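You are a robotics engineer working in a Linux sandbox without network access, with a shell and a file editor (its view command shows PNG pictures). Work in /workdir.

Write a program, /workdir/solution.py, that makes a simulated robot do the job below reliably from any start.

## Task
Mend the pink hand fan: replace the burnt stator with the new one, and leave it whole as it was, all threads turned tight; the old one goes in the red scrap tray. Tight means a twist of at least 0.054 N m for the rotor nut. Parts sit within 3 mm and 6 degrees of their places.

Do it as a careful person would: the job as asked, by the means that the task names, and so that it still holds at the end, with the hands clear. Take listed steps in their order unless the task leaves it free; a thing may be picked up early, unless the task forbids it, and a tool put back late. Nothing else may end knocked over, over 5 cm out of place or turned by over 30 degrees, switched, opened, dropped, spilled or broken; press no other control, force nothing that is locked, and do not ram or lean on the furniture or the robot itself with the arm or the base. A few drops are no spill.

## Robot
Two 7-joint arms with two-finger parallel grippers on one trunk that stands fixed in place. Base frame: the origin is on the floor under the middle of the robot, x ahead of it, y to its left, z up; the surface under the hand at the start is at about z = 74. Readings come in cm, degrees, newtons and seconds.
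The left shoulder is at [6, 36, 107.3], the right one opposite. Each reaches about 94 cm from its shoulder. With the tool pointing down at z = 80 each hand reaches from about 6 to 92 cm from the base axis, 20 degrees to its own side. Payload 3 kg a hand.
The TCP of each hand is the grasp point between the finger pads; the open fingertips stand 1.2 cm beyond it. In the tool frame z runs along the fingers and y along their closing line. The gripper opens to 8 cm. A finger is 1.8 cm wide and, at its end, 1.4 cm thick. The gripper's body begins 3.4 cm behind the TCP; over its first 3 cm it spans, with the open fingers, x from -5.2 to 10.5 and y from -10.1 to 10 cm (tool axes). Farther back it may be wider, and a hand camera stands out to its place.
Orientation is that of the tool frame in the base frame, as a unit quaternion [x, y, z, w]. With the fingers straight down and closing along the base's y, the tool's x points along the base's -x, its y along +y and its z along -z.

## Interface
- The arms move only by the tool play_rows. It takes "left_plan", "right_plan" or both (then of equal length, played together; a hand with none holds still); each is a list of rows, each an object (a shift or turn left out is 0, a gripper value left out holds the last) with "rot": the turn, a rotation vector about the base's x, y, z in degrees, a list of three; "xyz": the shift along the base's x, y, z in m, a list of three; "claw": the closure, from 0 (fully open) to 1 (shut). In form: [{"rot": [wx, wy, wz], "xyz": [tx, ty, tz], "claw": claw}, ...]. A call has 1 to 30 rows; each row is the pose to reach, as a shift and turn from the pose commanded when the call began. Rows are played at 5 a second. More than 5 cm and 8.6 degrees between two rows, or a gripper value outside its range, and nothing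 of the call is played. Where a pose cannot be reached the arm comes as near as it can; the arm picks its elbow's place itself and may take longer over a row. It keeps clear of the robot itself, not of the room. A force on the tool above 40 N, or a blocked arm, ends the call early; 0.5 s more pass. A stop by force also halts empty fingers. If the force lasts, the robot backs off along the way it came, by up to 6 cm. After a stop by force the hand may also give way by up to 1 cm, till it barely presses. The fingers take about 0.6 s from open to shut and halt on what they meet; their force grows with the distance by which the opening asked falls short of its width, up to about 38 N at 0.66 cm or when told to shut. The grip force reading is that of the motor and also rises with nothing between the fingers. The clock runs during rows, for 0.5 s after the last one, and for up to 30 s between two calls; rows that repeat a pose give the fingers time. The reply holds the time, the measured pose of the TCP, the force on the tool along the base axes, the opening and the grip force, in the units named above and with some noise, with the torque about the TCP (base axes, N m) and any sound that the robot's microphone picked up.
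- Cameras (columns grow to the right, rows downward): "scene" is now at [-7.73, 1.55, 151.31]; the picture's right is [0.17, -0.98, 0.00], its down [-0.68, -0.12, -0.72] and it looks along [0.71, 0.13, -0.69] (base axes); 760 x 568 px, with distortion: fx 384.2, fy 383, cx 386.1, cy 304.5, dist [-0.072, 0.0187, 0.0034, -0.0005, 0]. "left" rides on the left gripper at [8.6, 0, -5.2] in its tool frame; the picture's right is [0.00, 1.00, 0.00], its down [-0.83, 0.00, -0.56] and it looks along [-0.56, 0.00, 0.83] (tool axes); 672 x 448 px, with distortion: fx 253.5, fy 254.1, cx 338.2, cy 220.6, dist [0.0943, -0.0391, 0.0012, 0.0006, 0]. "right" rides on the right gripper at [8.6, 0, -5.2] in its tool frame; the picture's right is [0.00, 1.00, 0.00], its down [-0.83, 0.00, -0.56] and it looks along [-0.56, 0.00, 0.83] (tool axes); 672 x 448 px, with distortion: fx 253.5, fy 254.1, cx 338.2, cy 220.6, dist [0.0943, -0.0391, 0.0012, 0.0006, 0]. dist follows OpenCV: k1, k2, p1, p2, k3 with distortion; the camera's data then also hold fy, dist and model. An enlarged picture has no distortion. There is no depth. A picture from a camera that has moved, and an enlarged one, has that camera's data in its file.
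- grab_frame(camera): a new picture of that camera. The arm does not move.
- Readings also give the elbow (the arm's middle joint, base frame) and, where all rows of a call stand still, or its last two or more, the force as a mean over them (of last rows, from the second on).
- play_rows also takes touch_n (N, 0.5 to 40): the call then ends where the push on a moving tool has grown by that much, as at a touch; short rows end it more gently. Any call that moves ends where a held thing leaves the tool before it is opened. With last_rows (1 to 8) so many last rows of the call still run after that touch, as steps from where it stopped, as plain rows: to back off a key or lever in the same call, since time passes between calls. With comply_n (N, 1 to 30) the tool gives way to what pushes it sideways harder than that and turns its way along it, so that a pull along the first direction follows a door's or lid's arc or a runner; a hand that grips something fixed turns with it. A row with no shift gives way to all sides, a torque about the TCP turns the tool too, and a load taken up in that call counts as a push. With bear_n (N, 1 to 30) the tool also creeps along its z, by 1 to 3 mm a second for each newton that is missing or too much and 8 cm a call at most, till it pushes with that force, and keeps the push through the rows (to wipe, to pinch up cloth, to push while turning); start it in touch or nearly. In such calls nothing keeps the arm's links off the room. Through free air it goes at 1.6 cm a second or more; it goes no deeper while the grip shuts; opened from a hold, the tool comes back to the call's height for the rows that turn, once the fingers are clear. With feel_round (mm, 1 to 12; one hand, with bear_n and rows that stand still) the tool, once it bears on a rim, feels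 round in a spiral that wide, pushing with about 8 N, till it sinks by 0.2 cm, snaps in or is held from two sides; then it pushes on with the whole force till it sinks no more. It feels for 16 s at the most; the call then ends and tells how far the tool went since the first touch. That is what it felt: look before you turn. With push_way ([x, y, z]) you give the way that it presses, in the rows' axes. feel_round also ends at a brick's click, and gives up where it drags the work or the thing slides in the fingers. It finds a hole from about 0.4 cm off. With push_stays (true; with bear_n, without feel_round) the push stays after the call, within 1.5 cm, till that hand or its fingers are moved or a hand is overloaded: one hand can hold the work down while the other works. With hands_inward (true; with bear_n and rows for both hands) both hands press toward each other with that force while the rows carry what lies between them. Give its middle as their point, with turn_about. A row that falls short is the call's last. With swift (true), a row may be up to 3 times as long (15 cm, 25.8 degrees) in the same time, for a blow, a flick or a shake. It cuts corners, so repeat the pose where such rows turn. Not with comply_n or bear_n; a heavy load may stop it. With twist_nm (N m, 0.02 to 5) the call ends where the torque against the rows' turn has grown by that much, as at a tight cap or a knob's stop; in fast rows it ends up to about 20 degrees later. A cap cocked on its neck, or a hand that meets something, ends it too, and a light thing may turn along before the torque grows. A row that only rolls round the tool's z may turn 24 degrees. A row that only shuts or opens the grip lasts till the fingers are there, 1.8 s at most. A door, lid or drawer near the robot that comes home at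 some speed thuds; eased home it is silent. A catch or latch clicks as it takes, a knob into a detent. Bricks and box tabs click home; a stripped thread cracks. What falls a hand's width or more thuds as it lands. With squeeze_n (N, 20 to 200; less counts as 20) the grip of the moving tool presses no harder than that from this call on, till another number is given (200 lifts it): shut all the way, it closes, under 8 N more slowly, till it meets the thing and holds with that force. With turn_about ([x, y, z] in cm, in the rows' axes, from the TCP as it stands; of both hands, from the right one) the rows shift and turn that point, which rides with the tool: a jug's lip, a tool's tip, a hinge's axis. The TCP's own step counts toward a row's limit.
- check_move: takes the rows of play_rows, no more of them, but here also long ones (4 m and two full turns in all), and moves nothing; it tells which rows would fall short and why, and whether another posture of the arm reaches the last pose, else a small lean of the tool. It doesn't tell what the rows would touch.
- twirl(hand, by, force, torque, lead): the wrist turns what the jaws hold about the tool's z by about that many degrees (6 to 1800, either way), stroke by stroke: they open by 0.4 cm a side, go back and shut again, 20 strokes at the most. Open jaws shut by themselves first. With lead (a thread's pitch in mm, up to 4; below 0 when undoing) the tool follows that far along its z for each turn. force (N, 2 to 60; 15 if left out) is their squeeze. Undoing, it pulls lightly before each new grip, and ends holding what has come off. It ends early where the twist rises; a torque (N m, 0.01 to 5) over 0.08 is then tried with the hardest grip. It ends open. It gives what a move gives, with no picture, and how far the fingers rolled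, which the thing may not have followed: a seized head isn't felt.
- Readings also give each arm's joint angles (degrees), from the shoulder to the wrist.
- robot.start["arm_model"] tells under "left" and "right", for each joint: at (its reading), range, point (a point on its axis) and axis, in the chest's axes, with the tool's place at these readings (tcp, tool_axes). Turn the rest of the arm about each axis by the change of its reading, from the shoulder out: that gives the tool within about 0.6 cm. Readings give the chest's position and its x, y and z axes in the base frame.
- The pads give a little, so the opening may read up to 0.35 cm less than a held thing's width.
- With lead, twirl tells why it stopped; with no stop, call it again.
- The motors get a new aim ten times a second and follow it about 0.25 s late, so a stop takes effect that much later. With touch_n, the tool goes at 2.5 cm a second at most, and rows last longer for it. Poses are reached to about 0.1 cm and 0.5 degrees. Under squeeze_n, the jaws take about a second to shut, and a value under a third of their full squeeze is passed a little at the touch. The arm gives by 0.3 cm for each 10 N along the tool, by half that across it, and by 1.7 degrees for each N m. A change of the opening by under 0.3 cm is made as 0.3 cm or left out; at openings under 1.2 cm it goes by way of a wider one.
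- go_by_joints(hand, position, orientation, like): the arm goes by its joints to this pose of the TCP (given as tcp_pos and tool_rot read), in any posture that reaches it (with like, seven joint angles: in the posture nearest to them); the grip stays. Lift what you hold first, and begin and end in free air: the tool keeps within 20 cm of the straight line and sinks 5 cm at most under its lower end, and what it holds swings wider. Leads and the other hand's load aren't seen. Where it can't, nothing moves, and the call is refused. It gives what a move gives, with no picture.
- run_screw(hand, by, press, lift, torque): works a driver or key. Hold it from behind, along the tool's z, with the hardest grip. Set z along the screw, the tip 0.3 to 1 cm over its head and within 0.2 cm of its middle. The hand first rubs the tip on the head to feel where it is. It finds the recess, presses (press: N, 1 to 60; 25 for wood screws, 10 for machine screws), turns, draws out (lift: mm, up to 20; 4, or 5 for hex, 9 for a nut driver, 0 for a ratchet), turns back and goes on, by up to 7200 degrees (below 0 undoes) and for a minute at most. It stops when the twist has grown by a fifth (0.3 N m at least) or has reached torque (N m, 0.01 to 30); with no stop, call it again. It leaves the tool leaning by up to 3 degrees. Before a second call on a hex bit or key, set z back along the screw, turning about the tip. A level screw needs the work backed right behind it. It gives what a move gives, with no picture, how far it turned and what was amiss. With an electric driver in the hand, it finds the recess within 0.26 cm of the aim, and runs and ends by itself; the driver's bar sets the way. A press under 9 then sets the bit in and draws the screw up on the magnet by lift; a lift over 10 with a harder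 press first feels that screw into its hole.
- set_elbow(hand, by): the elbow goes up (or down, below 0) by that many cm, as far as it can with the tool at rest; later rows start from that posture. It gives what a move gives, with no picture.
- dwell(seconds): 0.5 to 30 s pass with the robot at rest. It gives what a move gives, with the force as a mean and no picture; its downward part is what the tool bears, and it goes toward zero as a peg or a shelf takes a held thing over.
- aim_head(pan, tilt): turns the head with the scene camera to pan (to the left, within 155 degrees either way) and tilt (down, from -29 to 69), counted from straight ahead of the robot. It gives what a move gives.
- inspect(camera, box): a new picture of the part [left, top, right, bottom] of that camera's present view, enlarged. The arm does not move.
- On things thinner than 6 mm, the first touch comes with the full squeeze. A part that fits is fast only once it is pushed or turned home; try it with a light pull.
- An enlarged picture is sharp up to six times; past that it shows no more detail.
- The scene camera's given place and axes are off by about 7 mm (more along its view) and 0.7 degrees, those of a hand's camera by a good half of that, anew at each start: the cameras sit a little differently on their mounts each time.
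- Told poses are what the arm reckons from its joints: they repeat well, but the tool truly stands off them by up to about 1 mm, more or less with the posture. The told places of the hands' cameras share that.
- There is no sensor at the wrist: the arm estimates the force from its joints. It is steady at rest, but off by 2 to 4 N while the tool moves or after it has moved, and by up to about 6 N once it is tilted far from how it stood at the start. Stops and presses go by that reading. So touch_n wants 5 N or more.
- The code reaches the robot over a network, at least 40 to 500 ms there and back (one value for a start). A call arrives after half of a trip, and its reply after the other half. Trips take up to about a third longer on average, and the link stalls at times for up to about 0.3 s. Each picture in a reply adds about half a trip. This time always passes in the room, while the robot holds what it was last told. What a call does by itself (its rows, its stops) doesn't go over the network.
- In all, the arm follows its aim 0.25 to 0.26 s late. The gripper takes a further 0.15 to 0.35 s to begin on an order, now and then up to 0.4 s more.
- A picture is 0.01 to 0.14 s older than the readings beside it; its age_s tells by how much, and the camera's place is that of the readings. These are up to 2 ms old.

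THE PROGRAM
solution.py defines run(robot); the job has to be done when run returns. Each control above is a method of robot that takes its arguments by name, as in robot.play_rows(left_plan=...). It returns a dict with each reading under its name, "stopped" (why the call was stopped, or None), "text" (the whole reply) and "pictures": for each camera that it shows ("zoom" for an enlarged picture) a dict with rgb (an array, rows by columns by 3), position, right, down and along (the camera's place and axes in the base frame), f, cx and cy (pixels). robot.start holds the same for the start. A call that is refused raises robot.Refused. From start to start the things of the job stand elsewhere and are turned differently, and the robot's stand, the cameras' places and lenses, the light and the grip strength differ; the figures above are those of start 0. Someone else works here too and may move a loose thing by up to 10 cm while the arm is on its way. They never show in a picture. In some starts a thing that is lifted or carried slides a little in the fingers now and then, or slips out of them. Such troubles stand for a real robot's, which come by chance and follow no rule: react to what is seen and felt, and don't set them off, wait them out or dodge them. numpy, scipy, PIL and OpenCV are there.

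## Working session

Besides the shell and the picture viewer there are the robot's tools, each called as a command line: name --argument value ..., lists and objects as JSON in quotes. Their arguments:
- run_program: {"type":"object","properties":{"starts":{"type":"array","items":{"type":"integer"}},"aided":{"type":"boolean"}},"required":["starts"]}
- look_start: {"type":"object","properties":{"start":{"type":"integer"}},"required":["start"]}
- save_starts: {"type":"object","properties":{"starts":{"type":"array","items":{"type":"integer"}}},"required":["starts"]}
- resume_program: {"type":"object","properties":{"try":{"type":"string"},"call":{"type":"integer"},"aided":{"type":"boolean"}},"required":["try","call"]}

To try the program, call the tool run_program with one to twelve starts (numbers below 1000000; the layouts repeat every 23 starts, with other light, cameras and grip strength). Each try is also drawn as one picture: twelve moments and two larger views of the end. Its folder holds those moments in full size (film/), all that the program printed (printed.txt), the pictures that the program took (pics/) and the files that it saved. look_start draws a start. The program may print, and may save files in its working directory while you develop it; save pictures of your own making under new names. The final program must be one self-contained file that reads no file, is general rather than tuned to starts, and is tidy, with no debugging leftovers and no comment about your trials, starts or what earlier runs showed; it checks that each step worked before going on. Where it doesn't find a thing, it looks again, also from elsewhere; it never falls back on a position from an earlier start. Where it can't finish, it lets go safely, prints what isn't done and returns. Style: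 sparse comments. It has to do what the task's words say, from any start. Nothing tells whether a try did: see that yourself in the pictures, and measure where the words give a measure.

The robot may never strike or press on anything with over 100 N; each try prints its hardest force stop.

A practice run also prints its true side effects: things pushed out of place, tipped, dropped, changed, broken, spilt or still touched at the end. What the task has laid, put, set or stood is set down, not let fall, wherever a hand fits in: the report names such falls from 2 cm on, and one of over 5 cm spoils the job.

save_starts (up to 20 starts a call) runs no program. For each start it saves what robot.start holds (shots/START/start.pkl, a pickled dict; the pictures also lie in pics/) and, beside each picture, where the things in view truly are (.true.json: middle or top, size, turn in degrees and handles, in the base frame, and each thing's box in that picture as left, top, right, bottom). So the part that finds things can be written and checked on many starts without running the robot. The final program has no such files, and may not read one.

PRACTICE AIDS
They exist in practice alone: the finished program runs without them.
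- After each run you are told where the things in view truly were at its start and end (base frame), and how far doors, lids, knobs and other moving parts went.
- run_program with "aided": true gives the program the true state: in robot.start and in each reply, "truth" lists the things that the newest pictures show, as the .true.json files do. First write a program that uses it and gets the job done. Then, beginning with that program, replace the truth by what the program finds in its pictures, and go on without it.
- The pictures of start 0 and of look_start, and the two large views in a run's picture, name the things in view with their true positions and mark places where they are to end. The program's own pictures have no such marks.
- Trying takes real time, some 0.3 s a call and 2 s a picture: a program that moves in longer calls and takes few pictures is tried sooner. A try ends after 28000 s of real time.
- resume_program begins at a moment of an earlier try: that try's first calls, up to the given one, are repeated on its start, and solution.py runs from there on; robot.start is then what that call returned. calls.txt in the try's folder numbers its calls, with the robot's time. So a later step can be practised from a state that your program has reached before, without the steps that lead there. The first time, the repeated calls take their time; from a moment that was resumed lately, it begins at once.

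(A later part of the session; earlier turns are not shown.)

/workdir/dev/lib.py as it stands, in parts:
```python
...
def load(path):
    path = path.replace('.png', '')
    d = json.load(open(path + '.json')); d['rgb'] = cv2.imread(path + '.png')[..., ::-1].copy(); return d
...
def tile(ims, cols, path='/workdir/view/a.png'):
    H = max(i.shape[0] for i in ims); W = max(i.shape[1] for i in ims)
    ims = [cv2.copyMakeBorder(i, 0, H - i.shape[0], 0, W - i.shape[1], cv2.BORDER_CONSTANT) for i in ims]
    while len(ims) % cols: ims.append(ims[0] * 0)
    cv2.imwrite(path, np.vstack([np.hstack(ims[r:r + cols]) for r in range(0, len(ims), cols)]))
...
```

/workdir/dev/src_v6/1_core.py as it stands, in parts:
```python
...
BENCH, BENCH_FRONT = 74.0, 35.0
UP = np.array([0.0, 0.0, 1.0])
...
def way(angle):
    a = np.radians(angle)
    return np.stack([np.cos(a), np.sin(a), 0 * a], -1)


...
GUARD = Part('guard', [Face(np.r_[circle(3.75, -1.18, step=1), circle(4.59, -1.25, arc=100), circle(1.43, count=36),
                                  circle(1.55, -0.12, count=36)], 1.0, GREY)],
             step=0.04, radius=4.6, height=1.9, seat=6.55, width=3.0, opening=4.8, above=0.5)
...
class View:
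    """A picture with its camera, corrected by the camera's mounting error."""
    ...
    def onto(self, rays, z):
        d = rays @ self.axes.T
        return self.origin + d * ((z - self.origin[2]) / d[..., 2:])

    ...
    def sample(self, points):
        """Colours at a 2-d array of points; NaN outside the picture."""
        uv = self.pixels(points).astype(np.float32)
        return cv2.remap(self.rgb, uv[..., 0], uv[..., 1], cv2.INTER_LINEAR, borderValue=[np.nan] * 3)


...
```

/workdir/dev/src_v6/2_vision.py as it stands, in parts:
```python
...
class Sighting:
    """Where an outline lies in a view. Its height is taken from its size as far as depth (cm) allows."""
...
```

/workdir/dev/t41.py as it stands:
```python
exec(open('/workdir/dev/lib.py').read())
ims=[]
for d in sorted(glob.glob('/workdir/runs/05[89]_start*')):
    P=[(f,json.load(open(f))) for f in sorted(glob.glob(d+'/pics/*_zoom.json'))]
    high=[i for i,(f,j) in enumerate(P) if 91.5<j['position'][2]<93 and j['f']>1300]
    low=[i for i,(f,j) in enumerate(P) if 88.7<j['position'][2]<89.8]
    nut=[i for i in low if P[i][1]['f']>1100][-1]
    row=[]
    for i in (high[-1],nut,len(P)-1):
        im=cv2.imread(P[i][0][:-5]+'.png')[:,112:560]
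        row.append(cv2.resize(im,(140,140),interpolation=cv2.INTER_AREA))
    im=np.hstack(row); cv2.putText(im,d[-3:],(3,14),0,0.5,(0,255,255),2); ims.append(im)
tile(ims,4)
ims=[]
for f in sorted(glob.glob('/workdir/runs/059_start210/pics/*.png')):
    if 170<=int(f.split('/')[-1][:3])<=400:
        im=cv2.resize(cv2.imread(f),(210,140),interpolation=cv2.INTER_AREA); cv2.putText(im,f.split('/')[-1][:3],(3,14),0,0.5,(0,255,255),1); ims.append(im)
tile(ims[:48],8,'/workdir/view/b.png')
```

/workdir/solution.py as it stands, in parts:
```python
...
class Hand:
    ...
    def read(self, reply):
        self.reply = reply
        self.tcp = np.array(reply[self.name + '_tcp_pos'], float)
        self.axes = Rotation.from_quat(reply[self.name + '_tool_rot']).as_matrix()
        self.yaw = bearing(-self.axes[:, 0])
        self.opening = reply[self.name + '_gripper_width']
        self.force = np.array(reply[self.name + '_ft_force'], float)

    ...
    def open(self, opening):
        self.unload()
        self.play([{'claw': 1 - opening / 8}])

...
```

run_program --starts '[228,229,230,231,232,233,234,235,236,237,238,239]'

```text
start 228: the program ran to its end; ended at 649 s after 332 calls; force stops 0; side effects: none; picture: runs/064_start228/film.png
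truly, at the start (base frame, cm): new stator middle [70.0, -3.4, 74.6], turned 62.0 degrees; white rotor middle [74.2, 6.0, 77.8], turned -90.0 degrees; front guard middle [74.0, 6.0, 79.6], turned -90.0 degrees; rework scrap top [72.0, -19.0, 74.4], turned -90.0 degrees; spare part peg middle [68.0, 23.0, 74.6], turned -90.0 degrees; pink hand fan middle [69.8, 6.0, 77.2], turned -90.0 degrees; red scrap tray middle [72.0, -19.0, 75.5], turned -90.0 degrees
truly, at the end (base frame, cm): white rotor middle [74.3, 6.0, 77.8], turned -90.0 degrees; rotor nut middle [74.1, 6.0, 79.4], turned 125.0 degrees; front guard middle [74.1, 6.0, 79.6], turned -93.0 degrees; burnt stator middle [72.3, -19.1, 74.9], turned -104.0 degrees; rework scrap top [72.0, -19.0, 74.4], turned -90.0 degrees; spare part peg middle [68.0, 23.0, 74.6], turned -90.0 degrees
The fan is mended.

start 229: the program ran to its end; ended at 692 s after 317 calls; force stops 0; side effects: none; picture: runs/064_start229/film.png
truly, at the start (base frame, cm): new stator middle [48.0, 5.5, 74.6], turned 176.0 degrees; white rotor middle [69.2, 6.0, 77.8], turned -90.0 degrees; front guard middle [69.0, 6.0, 79.6], turned -90.0 degrees; rework scrap top [67.0, -19.0, 74.4], turned -90.0 degrees; red scrap tray middle [67.0, -19.0, 75.5], turned -90.0 degrees; spare part peg middle [63.0, 23.0, 74.6], turned -90.0 degrees; pink hand fan middle [64.8, 6.0, 77.2], turned -90.0 degrees
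truly, at the end (base frame, cm): white rotor middle [69.0, 5.9, 77.8], turned -92.0 degrees; front guard middle [68.8, 5.9, 79.6], turned -95.0 degrees; burnt stator middle [66.6, -19.0, 74.9], turned -92.0 degrees; rework scrap top [67.0, -19.0, 74.4], turned -90.0 degrees; spare part peg middle [63.0, 23.0, 74.6], turned -90.0 degrees; red scrap tray middle [67.0, -19.0, 75.5], turned -90.0 degrees
The fan is mended.

start 230: the program ran to its end; ended at 816 s after 416 calls; force stops 0; side effects: none; picture: runs/064_start230/film.png
truly, at the start (base frame, cm): new stator middle [55.9, 39.3, 74.6], turned -10.0 degrees; white rotor middle [74.2, 16.0, 77.8], turned -90.0 degrees; front guard middle [74.0, 16.0, 79.6], turned -90.0 degrees; rework scrap top [72.0, -9.0, 74.4], turned -90.0 degrees; spare part peg middle [68.0, 33.0, 74.6], turned -90.0 degrees
truly, at the end (base frame, cm): new stator middle [74.0, 16.2, 77.2], turned 30.0 degrees; white rotor middle [74.1, 16.2, 77.8], turned -89.0 degrees; rotor nut middle [74.0, 16.2, 79.4], turned 132.0 degrees; front guard middle [74.0, 16.2, 79.6], turned -94.0 degrees; burnt stator middle [71.5, -8.9, 74.9], turned -72.0 degrees; rework scrap top [72.0, -9.0, 74.4], turned -90.0 degrees; spare part peg middle [68.0, 33.0, 74.6], turned -90.0 degrees; pink hand fan middle [69.8, 16.1, 77.2], turned -89.0 degrees
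Trying again: the burnt stator slipped out of the fingers.
Trying again: the new stator slipped out of the fingers.
Trying again: the new stator slipped out of the fingers.
The fan is mended.

start 231: the program ran to its end; ended at 689 s after 337 calls; force stops 0; side effects: none; picture: runs/064_start231/film.png
truly, at the start (base frame, cm): new stator middle [51.5, 24.4, 74.6], turned -130.0 degrees; white rotor middle [69.2, 6.0, 77.8], turned -90.0 degrees; front guard middle [69.0, 6.0, 79.6], turned -90.0 degrees; rework scrap top [67.0, -19.0, 74.4], turned -90.0 degrees; red scrap tray middle [67.0, -19.0, 75.5], turned -90.0 degrees; spare part peg middle [63.0, 23.0, 74.6], turned -90.0 degrees; pink hand fan middle [64.8, 6.0, 77.2], turned -90.0 degrees
truly, at the end (base frame, cm): white rotor middle [69.1, 5.9, 77.8], turned -91.0 degrees; rotor nut middle [68.9, 5.9, 79.4], turned 84.0 degrees; front guard middle [68.9, 5.9, 79.6], turned -103.0 degrees; burnt stator middle [66.4, -19.3, 74.9], turned -106.0 degrees; rework scrap top [67.0, -19.0, 74.4], turned -90.0 degrees; spare part peg middle [63.0, 23.0, 74.6], turned -90.0 degrees; red scrap tray middle [67.0, -19.0, 75.5], turned -90.0 degrees
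The fan is mended.

start 232: the program ran to its end; ended at 650 s after 331 calls; force stops 0; side effects: none; picture: runs/064_start232/film.png
truly, at the start (base frame, cm): new stator middle [89.5, 10.0, 74.6], turned -126.0 degrees; white rotor middle [79.2, 16.0, 77.8], turned -90.0 degrees; front guard middle [79.0, 16.0, 79.6], turned -90.0 degrees; rework scrap top [77.0, -9.0, 74.4], turned -90.0 degrees; spare part peg middle [73.0, 33.0, 74.6], turned -90.0 degrees; pink hand fan middle [74.9, 16.0, 77.2], turned -90.0 degrees; red scrap tray middle [77.0, -9.0, 75.5], turned -90.0 degrees
truly, at the end (base frame, cm): new stator middle [78.9, 16.0, 77.2], turned -151.0 degrees; white rotor middle [79.2, 16.0, 77.8], turned -90.0 degrees; front guard middle [79.0, 16.0, 79.6], turned -90.0 degrees; burnt stator middle [77.3, -9.0, 74.9], turned -104.0 degrees; rework scrap top [76.9, -9.0, 74.4], turned -90.0 degrees; spare part peg middle [73.0, 33.0, 74.6], turned -90.0 degrees
The fan is mended.

start 233: the program ran to its end; ended at 789 s after 396 calls; force stops 0; side effects: none; picture: runs/064_start233/film.png
truly, at the start (base frame, cm): new stator middle [81.6, 7.2, 74.6], turned -165.0 degrees; white rotor middle [79.2, -4.0, 77.8], turned -90.0 degrees; front guard middle [79.0, -4.0, 79.6], turned -90.0 degrees; rework scrap top [77.0, -29.0, 74.4], turned -90.0 degrees; spare part peg middle [73.0, 13.0, 74.6], turned -90.0 degrees; pink hand fan middle [74.8, -4.0, 77.2], turned -90.0 degrees; red scrap tray middle [77.0, -29.0, 75.5], turned -90.0 degrees
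truly, at the end (base frame, cm): new stator middle [78.9, -3.8, 77.2], turned -148.0 degrees; white rotor middle [79.1, -3.9, 77.8], turned -89.0 degrees; front guard middle [79.0, -3.9, 79.6], turned -90.0 degrees; burnt stator middle [77.0, -29.0, 74.9], turned 74.0 degrees; rework scrap top [77.0, -29.0, 74.4], turned -90.0 degrees
Trying again: the burnt stator slipped out of the fingers.
The fan is mended.

start 234: the program ran to its end; ended at 628 s after 317 calls; force stops 0; side effects: none; picture: runs/064_start234/film.png
truly, at the start (base frame, cm): new stator middle [71.0, -6.4, 74.6], turned 40.0 degrees; white rotor middle [69.2, 6.0, 77.8], turned -90.0 degrees; front guard middle [69.0, 6.0, 79.6], turned -90.0 degrees; rework scrap top [67.0, -19.0, 74.4], turned -90.0 degrees; spare part peg middle [63.0, 23.0, 74.6], turned -90.0 degrees; red scrap tray middle [67.0, -19.0, 75.5], turned -90.0 degrees; pink hand fan middle [64.8, 6.0, 77.2], turned -90.0 degrees; leaflet middle [92.3, 11.1, 87.3], turned -92.0 degrees
truly, at the end (base frame, cm): new stator middle [68.8, 5.9, 77.2], turned 89.0 degrees; white rotor middle [69.0, 5.9, 77.8], turned -91.0 degrees; front guard middle [68.8, 5.9, 79.6], turned -91.0 degrees; burnt stator middle [66.5, -19.0, 74.9], turned -103.0 degrees; rework scrap top [66.9, -19.0, 74.4], turned -90.0 degrees; spare part peg middle [63.0, 23.0, 74.6], turned -90.0 degrees; red scrap tray middle [66.9, -19.0, 75.5], turned -90.0 degrees
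The fan is mended.

start 235: the program ran to its end; ended at 669 s after 331 calls; force stops 0; side effects: none; picture: runs/064_start235/film.png
truly, at the start (base frame, cm): new stator middle [46.8, 23.4, 74.6], turned 37.0 degrees; white rotor middle [69.2, 6.0, 77.8], turned -90.0 degrees; front guard middle [69.0, 6.0, 79.6], turned -90.0 degrees; rework scrap top [67.0, -19.0, 74.4], turned -90.0 degrees; spare part peg middle [63.0, 23.0, 74.6], turned -90.0 degrees; pink hand fan middle [64.8, 6.0, 77.2], turned -90.0 degrees; red scrap tray middle [67.0, -19.0, 75.5], turned -90.0 degrees
truly, at the end (base frame, cm): white rotor middle [69.2, 5.9, 77.8], turned -91.0 degrees; front guard middle [69.0, 5.9, 79.6], turned -90.0 degrees; burnt stator middle [66.5, -19.0, 74.9], turned -106.0 degrees; rework scrap top [67.0, -19.0, 74.4], turned -90.0 degrees; spare part peg middle [63.0, 23.0, 74.6], turned -90.0 degrees; red scrap tray middle [67.0, -19.0, 75.5], turned -90.0 degrees
The fan is mended.

start 236: the program ran to its end; ended at 686 s after 332 calls; force stops 0; side effects: none; picture: runs/064_start236/film.png
truly, at the start (base frame, cm): new stator middle [70.2, -1.9, 74.6], turned 76.0 degrees; white rotor middle [74.2, 11.0, 77.8], turned -90.0 degrees; front guard middle [74.0, 11.0, 79.6], turned -90.0 degrees; rework scrap top [72.0, -14.0, 74.4], turned -90.0 degrees; spare part peg middle [68.0, 28.0, 74.6], turned -90.0 degrees; red scrap tray middle [72.0, -14.0, 75.5], turned -90.0 degrees; pink hand fan middle [69.9, 11.0, 77.2], turned -90.0 degrees
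truly, at the end (base frame, cm): new stator middle [73.8, 11.0, 77.2], turned 29.0 degrees; white rotor middle [73.9, 11.0, 77.8], turned -90.0 degrees; rotor nut middle [73.8, 11.0, 79.4], turned 129.0 degrees; front guard middle [73.8, 11.0, 79.6], turned -90.0 degrees; burnt stator middle [71.6, -14.0, 74.9], turned -90.0 degrees; rework scrap top [72.0, -14.0, 74.4], turned -90.0 degrees; spare part peg middle [68.0, 28.0, 74.6], turned -90.0 degrees
The fan is mended.

start 237: the program ran to its end; ended at 782 s after 341 calls; force stops 0; side effects: none; picture: runs/064_start237/film.png
truly, at the start (base frame, cm): new stator middle [80.9, 23.0, 74.6], turned -135.0 degrees; white rotor middle [79.2, 11.0, 77.8], turned -90.0 degrees; front guard middle [79.0, 11.0, 79.6], turned -90.0 degrees; rework scrap top [77.0, -14.0, 74.4], turned -90.0 degrees; spare part peg middle [73.0, 28.0, 74.6], turned -90.0 degrees; red scrap tray middle [77.0, -14.0, 75.5], turned -90.0 degrees; pink hand fan middle [74.8, 11.0, 77.2], turned -90.0 degrees
truly, at the end (base frame, cm): white rotor middle [79.2, 11.2, 77.8], turned -89.0 degrees; rotor nut middle [79.0, 11.2, 79.4], turned 132.0 degrees; front guard middle [79.0, 11.2, 79.6], turned -89.0 degrees; burnt stator middle [77.2, -13.9, 74.9], turned -104.0 degrees; rework scrap top [77.0, -14.0, 74.4], turned -90.0 degrees; spare part peg middle [73.0, 28.0, 74.6], turned -90.0 degrees
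The fan is mended.

start 238: the program ran to its end; ended at 676 s after 322 calls; force stops 0; side effects: none; picture: runs/064_start238/film.png
truly, at the start (base frame, cm): new stator middle [53.2, 16.2, 74.6], turned -8.0 degrees; white rotor middle [64.2, 6.0, 77.8], turned -90.0 degrees; front guard middle [64.0, 6.0, 79.6], turned -90.0 degrees; rework scrap top [62.0, -19.0, 74.4], turned -90.0 degrees; spare part peg middle [58.0, 23.0, 74.6], turned -90.0 degrees; pink hand fan middle [59.8, 6.0, 77.2], turned -90.0 degrees; red scrap tray middle [62.0, -19.0, 75.5], turned -90.0 degrees; leaflet middle [90.2, 5.6, 87.3], turned -102.0 degrees
truly, at the end (base frame, cm): white rotor middle [64.2, 6.1, 77.8], turned -89.0 degrees; front guard middle [64.0, 6.2, 79.6], turned -90.0 degrees; burnt stator middle [62.1, -18.9, 74.9], turned -89.0 degrees; rework scrap top [62.0, -19.0, 74.4], turned -90.0 degrees; spare part peg middle [58.0, 23.0, 74.6], turned -90.0 degrees; red scrap tray middle [62.0, -19.0, 75.5], turned -90.0 degrees
The fan is mended.

start 239: the program ran to its end; ended at 639 s after 332 calls; force stops 0; side effects: none; picture: runs/064_start239/film.png
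truly, at the start (base frame, cm): new stator middle [78.4, 33.8, 74.6], turned -160.0 degrees; white rotor middle [74.2, 16.0, 77.8], turned -90.0 degrees; front guard middle [74.0, 16.0, 79.6], turned -90.0 degrees; rework scrap top [72.0, -9.0, 74.4], turned -90.0 degrees; red scrap tray middle [72.0, -9.0, 75.5], turned -90.0 degrees; spare part peg middle [68.0, 33.0, 74.6], turned -90.0 degrees; pink hand fan middle [69.9, 16.0, 77.2], turned -90.0 degrees
truly, at the end (base frame, cm): white rotor middle [74.0, 16.1, 77.8], turned -89.0 degrees; rotor nut middle [73.9, 16.1, 79.4], turned 98.0 degrees; front guard middle [73.9, 16.1, 79.6], turned -90.0 degrees; burnt stator middle [71.1, -9.1, 74.9], turned -91.0 degrees; rework scrap top [72.0, -9.0, 74.4], turned -90.0 degrees; spare part peg middle [68.0, 33.0, 74.6], turned -90.0 degrees; pink hand fan middle [69.7, 16.1, 77.2], turned -90.0 degrees
The fan is mended.
```

```bash
cd /workdir; cat > dev/t47.py <<'E'
exec(open('/workdir/dev/lib.py').read())
d='/workdir/runs/064_start231'
files=sorted(glob.glob(d+'/pics/*_zoom.png'))
for i,p in enumerate(files):
    j=json.load(open(p[:-4]+'.json')); print(i,p[-12:-9],j['position'],round(j['f']),end=' | ')
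ims=[cv2.imread(files[i]) for i in (6,-6,-5,-4,-2,-1)]
tile(ims,2)
E
python dev/t47.py; cp solution.py dev/solution_v6.py
```

```text
0 007 [53.62, 6.42, 95.52] 724 | 1 009 [50.07, 6.12, 95.54] 1427 | 2 012 [50.1, 6.13, 87.55] 945 | 3 015 [58.79, 14.71, 87.6] 942 | 4 017 [67.42, 5.98, 87.57] 942 | 5 020 [67.41, 5.92, 95.54] 1431 | 6 028 [43.35, 26.97, 94.15] 1527 | 7 033 [60.28, 5.82, 92.18] 619 | 8 065 [60.27, 5.96, 92.1] 616 | 9 080 [60.4, 5.89, 92.16] 680 | 10 126 [63.89, -1.21, 86.57] 482 | 11 128 [63.94, -1.19, 87.24] 504 | 12 137 [60.26, 5.95, 92.23] 680 | 13 150 [60.13, 5.82, 92.18] 680 | 14 166 [60.19, 5.8, 92.16] 676 | 15 169 [42.87, 24.4, 85.24] 1207 | 16 175 [42.94, 24.48, 82.61] 982 | 17 177 [60.88, 8.7, 86.9] 960 | 18 181 [60.94, 8.72, 84.3] 955 | 19 184 [61.0, 8.81, 83.18] 965 | 20 189 [60.82, 8.81, 89.13] 1359 | 21 192 [60.21, 5.83, 92.2] 676 | 22 193 [60.21, 5.83, 92.2] 1527 | 23 203 [60.4, 5.73, 92.13] 676 | 24 204 [60.4, 5.73, 92.13] 1527 | 25 207 [60.4, 5.73, 92.13] 676 | 26 210 [46.23, -10.24, 86.15] 1072 | 27 216 [46.31, -10.23, 83.65] 864 | 28 218 [60.46, 5.73, 87.96] 852 | 29 223 [60.49, 5.74, 84.49] 852 | 30 228 [60.36, 5.73, 89.19] 1124 | 31 231 [60.3, 5.79, 92.15] 680 | 32 234 [63.77, 12.93, 85.11] 1391 | 33 240 [63.74, 12.8, 82.57] 1157 | 34 242 [63.94, -1.18, 86.94] 1142 | 35 245 [63.93, -1.17, 86.0] 1142 | 36 248 [76.78, 2.12, 86.51] 480 | 37 285 [60.39, 5.76, 92.21] 680 | 38 289 [60.39, 5.76, 92.21] 676 | 39 306 [75.88, 0.75, 85.61] 1177 | 40 312 [75.98, 0.86, 85.56] 1177 | 41 319 [76.0, 0.72, 85.46] 1177 | 42 325 [75.97, 0.71, 85.51] 1177 | 43 336 [75.99, 0.71, 89.15] 1382 | 44 340 [60.31, 5.73, 92.17] 676 | 45 343 [62.5, 31.85, 86.1] 553 | 46 348 [65.68, 38.57, 94.16] 745 | 47 351 [66.6, 39.12, 86.11] 555 | 48 357 [66.64, 39.16, 83.67] 441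 | 49 359 [60.39, 5.78, 87.92] 438 | 50 366 [60.3, 5.68, 89.16] 516 | 51 384 [60.24, 5.75, 89.21] 518 | 
```

View /workdir/view/a.png

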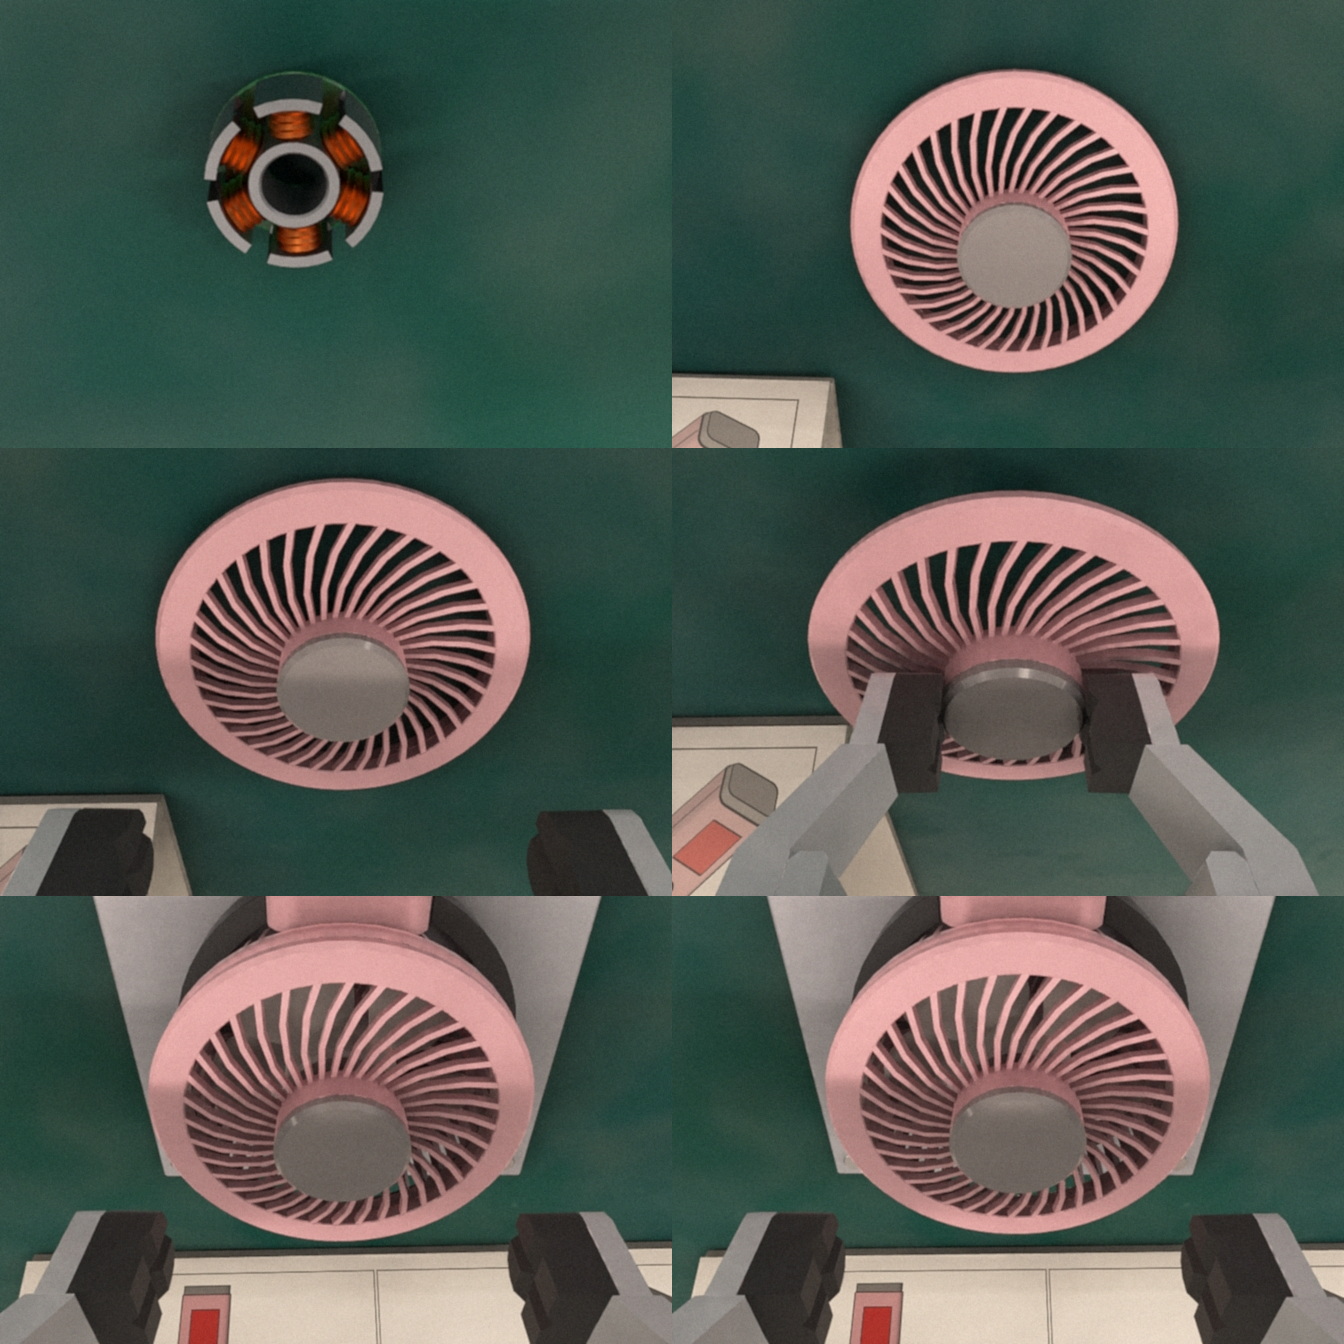

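```bash
cd /workdir; cat > dev/t48.py <<'E'
exec(open('/workdir/dev/lib.py').read())
v=View(load('/workdir/runs/064_start231/pics/348_zoom.png'))
near=v.onto(np.array([[*((np.array([341,258])-v.middle)/v.focal),1]]),BENCH+1.9)[0]
s=Sighting(v,GUARD.outline,near,1.0,0.8,step=0.04); print(s.centre,s.share)
b=np.arange(0,360,0.5)
lv=np.log(v.sample(s.centre-1.1*UP+np.array([3.3,3.4])[:,None,None]*way(b)).mean(2)+20).mean(0)
sp=np.abs(np.fft.rfft(lv-lv.mean())); print(np.argsort(-sp)[:5],np.sort(sp)[::-1][:5])
E
python dev/t48.py; sed -e "s#05\[89\]_start#064_start#" -e '/^ims=\[\]$/,$ {/^tile(ims,4)/q}' dev/t41.py | sed 's/(140,140)/(165,165)/; s/tile(ims,4)/tile(ims,3)/' > dev/t49.py; python dev/t49.py
```

```text
[74.806 39.205 76.099] 0.8478260869565217
[36 37  1 72 35] [249.313  76.898  37.977  36.043  31.832]
```

View /workdir/view/a.png

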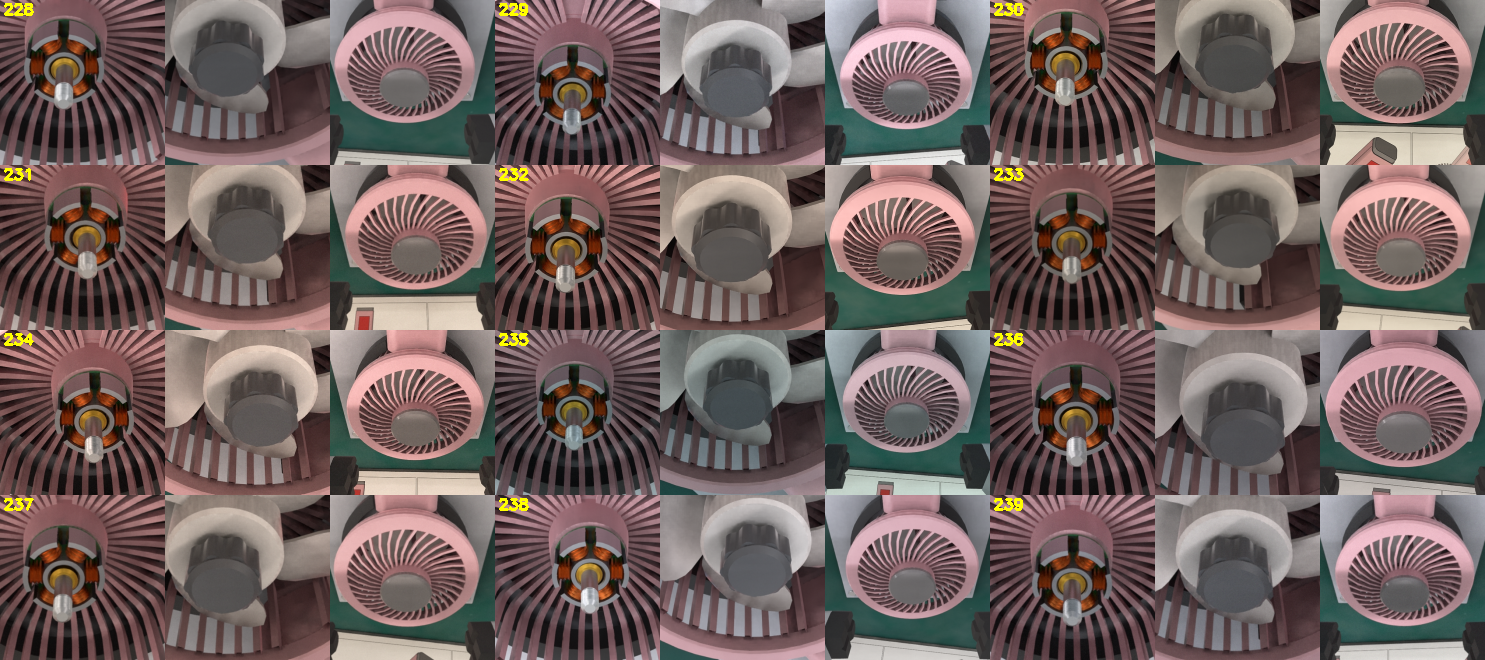

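run_program --starts '[240,241,242,243,244,245,246,247,248,249,250,251]'

```text
start 240: the program ran to its end; ended at 717 s after 325 calls; force stops 0; side effects: none; picture: runs/065_start240/film.png
truly, at the start (base frame, cm): new stator middle [83.9, 28.3, 74.6], turned -64.0 degrees; white rotor middle [79.2, 16.0, 77.8], turned -90.0 degrees; front guard middle [79.0, 16.0, 79.6], turned -90.0 degrees; rework scrap top [77.0, -9.0, 74.4], turned -90.0 degrees; red scrap tray middle [77.0, -9.0, 75.5], turned -90.0 degrees; pink hand fan middle [74.9, 16.0, 77.2], turned -90.0 degrees; spare part peg middle [73.0, 33.0, 74.6], turned -90.0 degrees
truly, at the end (base frame, cm): white rotor middle [79.2, 15.9, 77.8], turned -91.0 degrees; rotor nut middle [79.1, 15.9, 79.4], turned 113.0 degrees; front guard middle [79.1, 15.9, 79.6], turned -90.0 degrees; burnt stator middle [76.3, -9.0, 74.9], turned -92.0 degrees; rework scrap top [77.0, -9.0, 74.4], turned -90.0 degrees; spare part peg middle [73.0, 33.0, 74.6], turned -90.0 degrees
The fan is mended.

start 241: the program ran to its end; ended at 639 s after 323 calls; force stops 0; side effects: none; picture: runs/065_start241/film.png
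truly, at the start (base frame, cm): new stator middle [70.6, 25.5, 74.6], turned -59.0 degrees; white rotor middle [69.2, 1.0, 77.8], turned -90.0 degrees; front guard middle [69.0, 1.0, 79.6], turned -90.0 degrees; rework scrap top [67.0, -24.0, 74.4], turned -90.0 degrees; pink hand fan middle [64.8, 1.0, 77.2], turned -90.0 degrees; red scrap tray middle [67.0, -24.0, 75.5], turned -90.0 degrees; spare part peg middle [63.0, 18.0, 74.6], turned -90.0 degrees
truly, at the end (base frame, cm): white rotor middle [69.2, 0.9, 77.8], turned -91.0 degrees; front guard middle [69.0, 0.9, 79.6], turned -90.0 degrees; burnt stator middle [67.1, -23.9, 74.9], turned -105.0 degrees; rework scrap top [66.9, -24.0, 74.4], turned -90.0 degrees; red scrap tray middle [66.9, -24.0, 75.5], turned -90.0 degrees; spare part peg middle [63.0, 18.0, 74.6], turned -90.0 degrees
The fan is mended.

start 242: the program ran to its end; ended at 669 s after 325 calls; force stops 0; side effects: none; picture: runs/065_start242/film.png
truly, at the start (base frame, cm): new stator middle [82.4, 27.4, 74.6], turned 87.0 degrees; white rotor middle [79.2, 16.0, 77.8], turned -90.0 degrees; front guard middle [79.0, 16.0, 79.6], turned -90.0 degrees; rework scrap top [77.0, -9.0, 74.4], turned -90.0 degrees; red scrap tray middle [77.0, -9.0, 75.5], turned -90.0 degrees; spare part peg middle [73.0, 33.0, 74.6], turned -90.0 degrees; pink hand fan middle [74.8, 16.0, 77.2], turned -90.0 degrees
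truly, at the end (base frame, cm): white rotor middle [79.1, 15.9, 77.8], turned -91.0 degrees; rotor nut middle [78.9, 15.9, 79.4], turned 138.0 degrees; front guard middle [78.9, 15.9, 79.6], turned -90.0 degrees; burnt stator middle [76.5, -9.1, 74.9], turned -89.0 degrees; rework scrap top [76.9, -9.0, 74.4], turned -90.0 degrees; spare part peg middle [73.0, 33.0, 74.6], turned -90.0 degrees
The fan is mended.

start 243: the program ran to its end; ended at 704 s after 322 calls; force stops 0; side effects: none; picture: runs/065_start243/film.png
truly, at the start (base frame, cm): new stator middle [73.1, 13.3, 74.6], turned -169.0 degrees; white rotor middle [64.2, 16.0, 77.8], turned -90.0 degrees; front guard middle [64.0, 16.0, 79.6], turned -90.0 degrees; rework scrap top [62.0, -9.0, 74.4], turned -90.0 degrees; red scrap tray middle [62.0, -9.0, 75.5], turned -90.0 degrees; spare part peg middle [58.0, 33.0, 74.6], turned -90.0 degrees; pink hand fan middle [59.9, 16.0, 77.2], turned -90.0 degrees; leaflet middle [87.6, 21.5, 87.3], turned -93.0 degrees
truly, at the end (base frame, cm): new stator middle [63.7, 16.0, 77.2], turned -150.0 degrees; white rotor middle [63.9, 16.0, 77.8], turned -90.0 degrees; front guard middle [63.7, 16.0, 79.6], turned -90.0 degrees; burnt stator middle [62.1, -9.0, 74.9], turned -89.0 degrees; rework scrap top [62.0, -9.0, 74.4], turned -90.0 degrees; spare part peg middle [58.0, 33.0, 74.6], turned -90.0 degrees; pink hand fan middle [59.6, 16.0, 77.2], turned -90.0 degrees
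The fan is mended.

start 244: the program ran to its end; ended at 634 s after 318 calls; force stops 0; side effects: none; picture: runs/065_start244/film.png
truly, at the start (base frame, cm): new stator middle [42.6, -0.5, 74.6], turned 147.0 degrees; white rotor middle [64.2, -4.0, 77.8], turned -90.0 degrees; front guard middle [64.0, -4.0, 79.6], turned -90.0 degrees; rework scrap top [62.0, -29.0, 74.4], turned -90.0 degrees; red scrap tray middle [62.0, -29.0, 75.5], turned -90.0 degrees; spare part peg middle [58.0, 13.0, 74.6], turned -90.0 degrees; pink hand fan middle [59.8, -4.0, 77.2], turned -90.0 degrees; leaflet middle [86.3, 3.2, 87.3], turned -102.0 degrees
truly, at the end (base frame, cm): new stator middle [64.0, -4.2, 77.2], turned 149.0 degrees; white rotor middle [64.2, -4.2, 77.8], turned -91.0 degrees; front guard middle [64.0, -4.2, 79.6], turned -92.0 degrees; burnt stator middle [62.0, -29.0, 74.9], turned -90.0 degrees; rework scrap top [62.0, -29.0, 74.4], turned -90.0 degrees; red scrap tray middle [62.0, -29.0, 75.5], turned -90.0 degrees; spare part peg middle [58.0, 13.0, 74.6], turned -90.0 degrees
The fan is mended.

start 245: the program ran to its end; ended at 616 s after 317 calls; force stops 0; side effects: none; picture: runs/065_start245/film.png
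truly, at the start (base frame, cm): new stator middle [78.2, 30.0, 74.6], turned 135.0 degrees; white rotor middle [69.2, 16.0, 77.8], turned -90.0 degrees; front guard middle [69.0, 16.0, 79.6], turned -90.0 degrees; rework scrap top [67.0, -9.0, 74.4], turned -90.0 degrees; red scrap tray middle [67.0, -9.0, 75.5], turned -90.0 degrees; spare part peg middle [63.0, 33.0, 74.6], turned -90.0 degrees; pink hand fan middle [64.9, 16.0, 77.2], turned -90.0 degrees
truly, at the end (base frame, cm): white rotor middle [69.2, 16.1, 77.8], turned -89.0 degrees; front guard middle [69.0, 16.1, 79.6], turned -88.0 degrees; burnt stator middle [67.0, -9.0, 74.9], turned -91.0 degrees; rework scrap top [67.0, -9.0, 74.4], turned -90.0 degrees; spare part peg middle [63.0, 33.0, 74.6], turned -90.0 degrees; pink hand fan middle [64.9, 16.1, 77.2], turned -90.0 degrees
The fan is mended.

start 246: the program ran to its end; ended at 690 s after 325 calls; force stops 0; side effects: none; picture: runs/065_start246/film.png
truly, at the start (base frame, cm): new stator middle [63.9, 25.8, 74.6], turned -20.0 degrees; white rotor middle [69.2, 1.0, 77.8], turned -90.0 degrees; front guard middle [69.0, 1.0, 79.6], turned -90.0 degrees; rework scrap top [67.0, -24.0, 74.4], turned -90.0 degrees; spare part peg middle [63.0, 18.0, 74.6], turned -90.0 degrees; red scrap tray middle [67.0, -24.0, 75.5], turned -90.0 degrees; pink hand fan middle [64.8, 1.0, 77.2], turned -90.0 degrees
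truly, at the end (base frame, cm): new stator middle [69.0, 1.2, 77.2], turned -30.0 degrees; white rotor middle [69.2, 1.2, 77.8], turned -89.0 degrees; rotor nut middle [69.0, 1.2, 79.4], turned 155.0 degrees; front guard middle [69.0, 1.2, 79.6], turned -90.0 degrees; burnt stator middle [66.9, -23.9, 74.9], turned -105.0 degrees; rework scrap top [67.0, -24.0, 74.4], turned -90.0 degrees; red scrap tray middle [67.0, -24.0, 75.5], turned -90.0 degrees; spare part peg middle [63.0, 18.0, 74.6], turned -90.0 degrees
The fan is mended.

start 247: the program ran to its end; ended at 731 s after 351 calls; force stops 0; side effects: none; picture: runs/065_start247/film.png
truly, at the start (base frame, cm): new stator middle [68.4, 23.0, 74.6], turned -20.0 degrees; white rotor middle [74.2, -4.0, 77.8], turned -90.0 degrees; front guard middle [74.0, -4.0, 79.6], turned -90.0 degrees; rework scrap top [72.0, -29.0, 74.4], turned -90.0 degrees; pink hand fan middle [69.8, -4.0, 77.2], turned -90.0 degrees; spare part peg middle [68.0, 13.0, 74.6], turned -90.0 degrees; red scrap tray middle [72.0, -29.0, 75.5], turned -90.0 degrees
truly, at the end (base frame, cm): new stator middle [73.9, -3.8, 77.2], turned -30.0 degrees; white rotor middle [74.1, -3.9, 77.8], turned -88.0 degrees; front guard middle [74.0, -3.9, 79.6], turned -89.0 degrees; burnt stator middle [72.0, -28.9, 74.9], turned -89.0 degrees; rework scrap top [72.0, -29.0, 74.4], turned -90.0 degrees; red scrap tray middle [72.0, -29.0, 75.5], turned -90.0 degrees
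The fan is mended.

start 248: the program ran to its end; ended at 669 s after 345 calls; force stops 0; side effects: none; picture: runs/065_start248/film.png
truly, at the start (base frame, cm): new stator middle [53.4, 16.6, 74.6], turned 30.0 degrees; white rotor middle [79.2, 11.0, 77.8], turned -90.0 degrees; front guard middle [79.0, 11.0, 79.6], turned -90.0 degrees; rework scrap top [77.0, -14.0, 74.4], turned -90.0 degrees; spare part peg middle [73.0, 28.0, 74.6], turned -90.0 degrees; pink hand fan middle [74.9, 11.0, 77.2], turned -90.0 degrees; red scrap tray middle [77.0, -14.0, 75.5], turned -90.0 degrees
truly, at the end (base frame, cm): white rotor middle [79.2, 10.8, 77.8], turned -91.0 degrees; front guard middle [79.0, 10.9, 79.6], turned -91.0 degrees; burnt stator middle [75.4, -13.0, 74.9], turned -92.0 degrees; rework scrap top [76.9, -14.0, 74.4], turned -90.0 degrees; spare part peg middle [73.0, 28.0, 74.6], turned -90.0 degrees
The fan is mended.

start 249: the program ran to its end; ended at 624 s after 312 calls; force stops 0; side effects: none; picture: runs/065_start249/film.png
truly, at the start (base frame, cm): new stator middle [60.3, 21.0, 74.6], turned -3.0 degrees; white rotor middle [74.2, 6.0, 77.8], turned -90.0 degrees; front guard middle [74.0, 6.0, 79.6], turned -90.0 degrees; rework scrap top [72.0, -19.0, 74.4], turned -90.0 degrees; spare part peg middle [68.0, 23.0, 74.6], turned -90.0 degrees; red scrap tray middle [72.0, -19.0, 75.5], turned -90.0 degrees; pink hand fan middle [69.8, 6.0, 77.2], turned -90.0 degrees
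truly, at the end (base frame, cm): white rotor middle [73.9, 6.0, 77.8], turned -90.0 degrees; front guard middle [73.8, 6.0, 79.6], turned -90.0 degrees; burnt stator middle [71.8, -18.8, 74.9], turned -103.0 degrees; rework scrap top [72.0, -19.0, 74.4], turned -90.0 degrees; spare part peg middle [68.0, 23.0, 74.6], turned -90.0 degrees
The fan is mended.

start 250: the program ran to its end; ended at 800 s after 409 calls; force stops 0; side effects: none; picture: runs/065_start250/film.png
truly, at the start (base frame, cm): new stator middle [62.7, 13.8, 74.6], turned -85.0 degrees; white rotor middle [74.2, 1.0, 77.8], turned -90.0 degrees; front guard middle [74.0, 1.0, 79.6], turned -90.0 degrees; rework scrap top [72.0, -24.0, 74.4], turned -90.0 degrees; spare part peg middle [68.0, 18.0, 74.6], turned -90.0 degrees; red scrap tray middle [72.0, -24.0, 75.5], turned -90.0 degrees; pink hand fan middle [69.8, 1.0, 77.2], turned -90.0 degrees
truly, at the end (base frame, cm): new stator middle [73.7, 1.0, 77.2], turned -151.0 degrees; white rotor middle [73.9, 1.0, 77.8], turned -90.0 degrees; rotor nut middle [73.7, 1.0, 79.4], turned 101.0 degrees; front guard middle [73.7, 1.0, 79.6], turned -90.0 degrees; burnt stator middle [71.9, -23.8, 74.9], turned -89.0 degrees; rework scrap top [72.0, -24.0, 74.4], turned -90.0 degrees; red scrap tray middle [72.0, -24.0, 75.5], turned -90.0 degrees; spare part peg middle [68.0, 18.0, 74.6], turned -90.0 degrees
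Trying again: the new stator slipped out of the fingers.
The fan is mended.

start 251: the program ran to its end; ended at 654 s after 324 calls; force stops 0; side effects: none; picture: runs/065_start251/film.png
truly, at the start (base frame, cm): new stator middle [70.0, -3.4, 74.6], turned 62.0 degrees; white rotor middle [74.2, 6.0, 77.8], turned -90.0 degrees; front guard middle [74.0, 6.0, 79.6], turned -90.0 degrees; rework scrap top [72.0, -19.0, 74.4], turned -90.0 degrees; red scrap tray middle [72.0, -19.0, 75.5], turned -90.0 degrees; spare part peg middle [68.0, 23.0, 74.6], turned -90.0 degrees; pink hand fan middle [69.8, 6.0, 77.2], turned -90.0 degrees
truly, at the end (base frame, cm): new stator middle [73.8, 6.0, 77.2], turned 150.0 degrees; white rotor middle [74.0, 6.0, 77.8], turned -90.0 degrees; front guard middle [73.8, 6.0, 79.6], turned -89.0 degrees; burnt stator middle [72.7, -19.1, 74.9], turned -105.0 degrees; rework scrap top [72.0, -19.0, 74.4], turned -90.0 degrees; spare part peg middle [68.0, 23.0, 74.6], turned -90.0 degrees
The fan is mended.
```

```bash
cd /workdir; sed -i 's#064_start#065_start#' dev/t49.py; python dev/t49.py; md5sum solution.py runs/065_start251/solution.py; grep -n "#" solution.py; grep -niE "truth|pickle|start[0-9]|debug|trial" solution.py; python -m pyflakes solution.py 2>&1 | head
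```

```text
b7e85d5482bb5d5ffbbbd0b571170a4c  solution.py
b7e85d5482bb5d5ffbbbd0b571170a4c  runs/065_start251/solution.py
85:# A face of a part: its edges, and the radius and the range of redness of a plain ring on it.
620:# The gripper's housing, its flange, the two things that stand out from it, and the wrist, in tool axes.
638:    # The housing's points lie far apart, so for them rings are filled and thin things thickened.
1196:            # A nut that has fallen back on the thread comes off only once it has been turned in a little.
python3.13: No module named pyflakes
```

View /workdir/view/a.png

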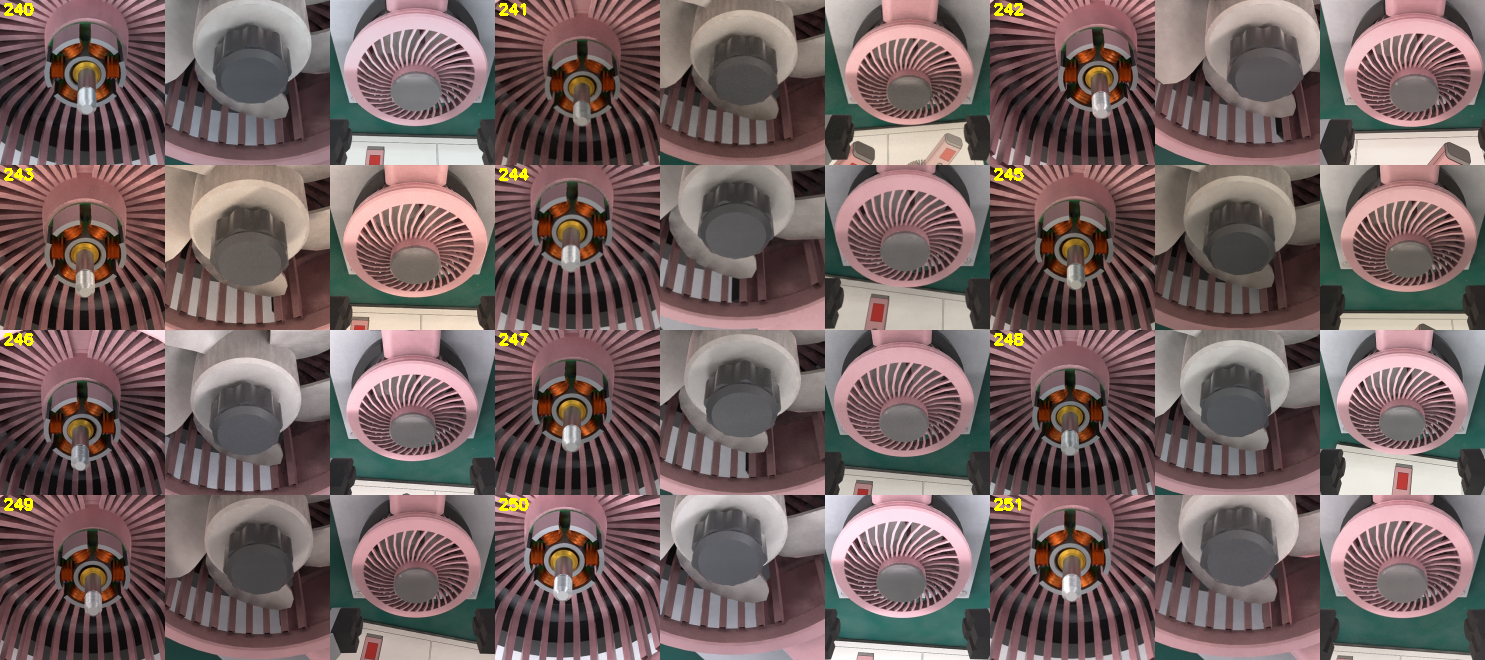

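View /workdir/runs/065_start250/film.png

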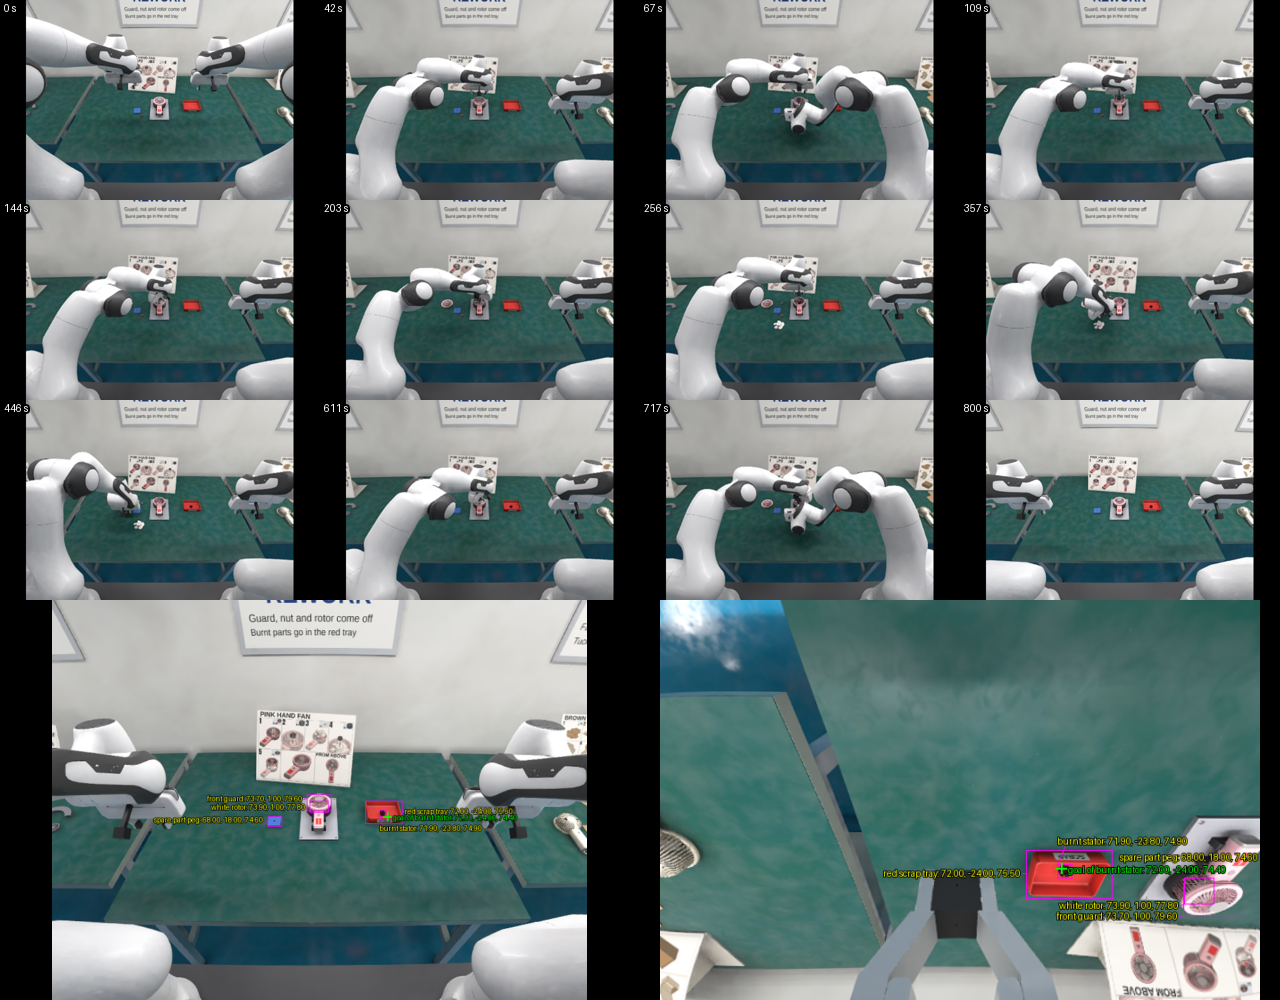

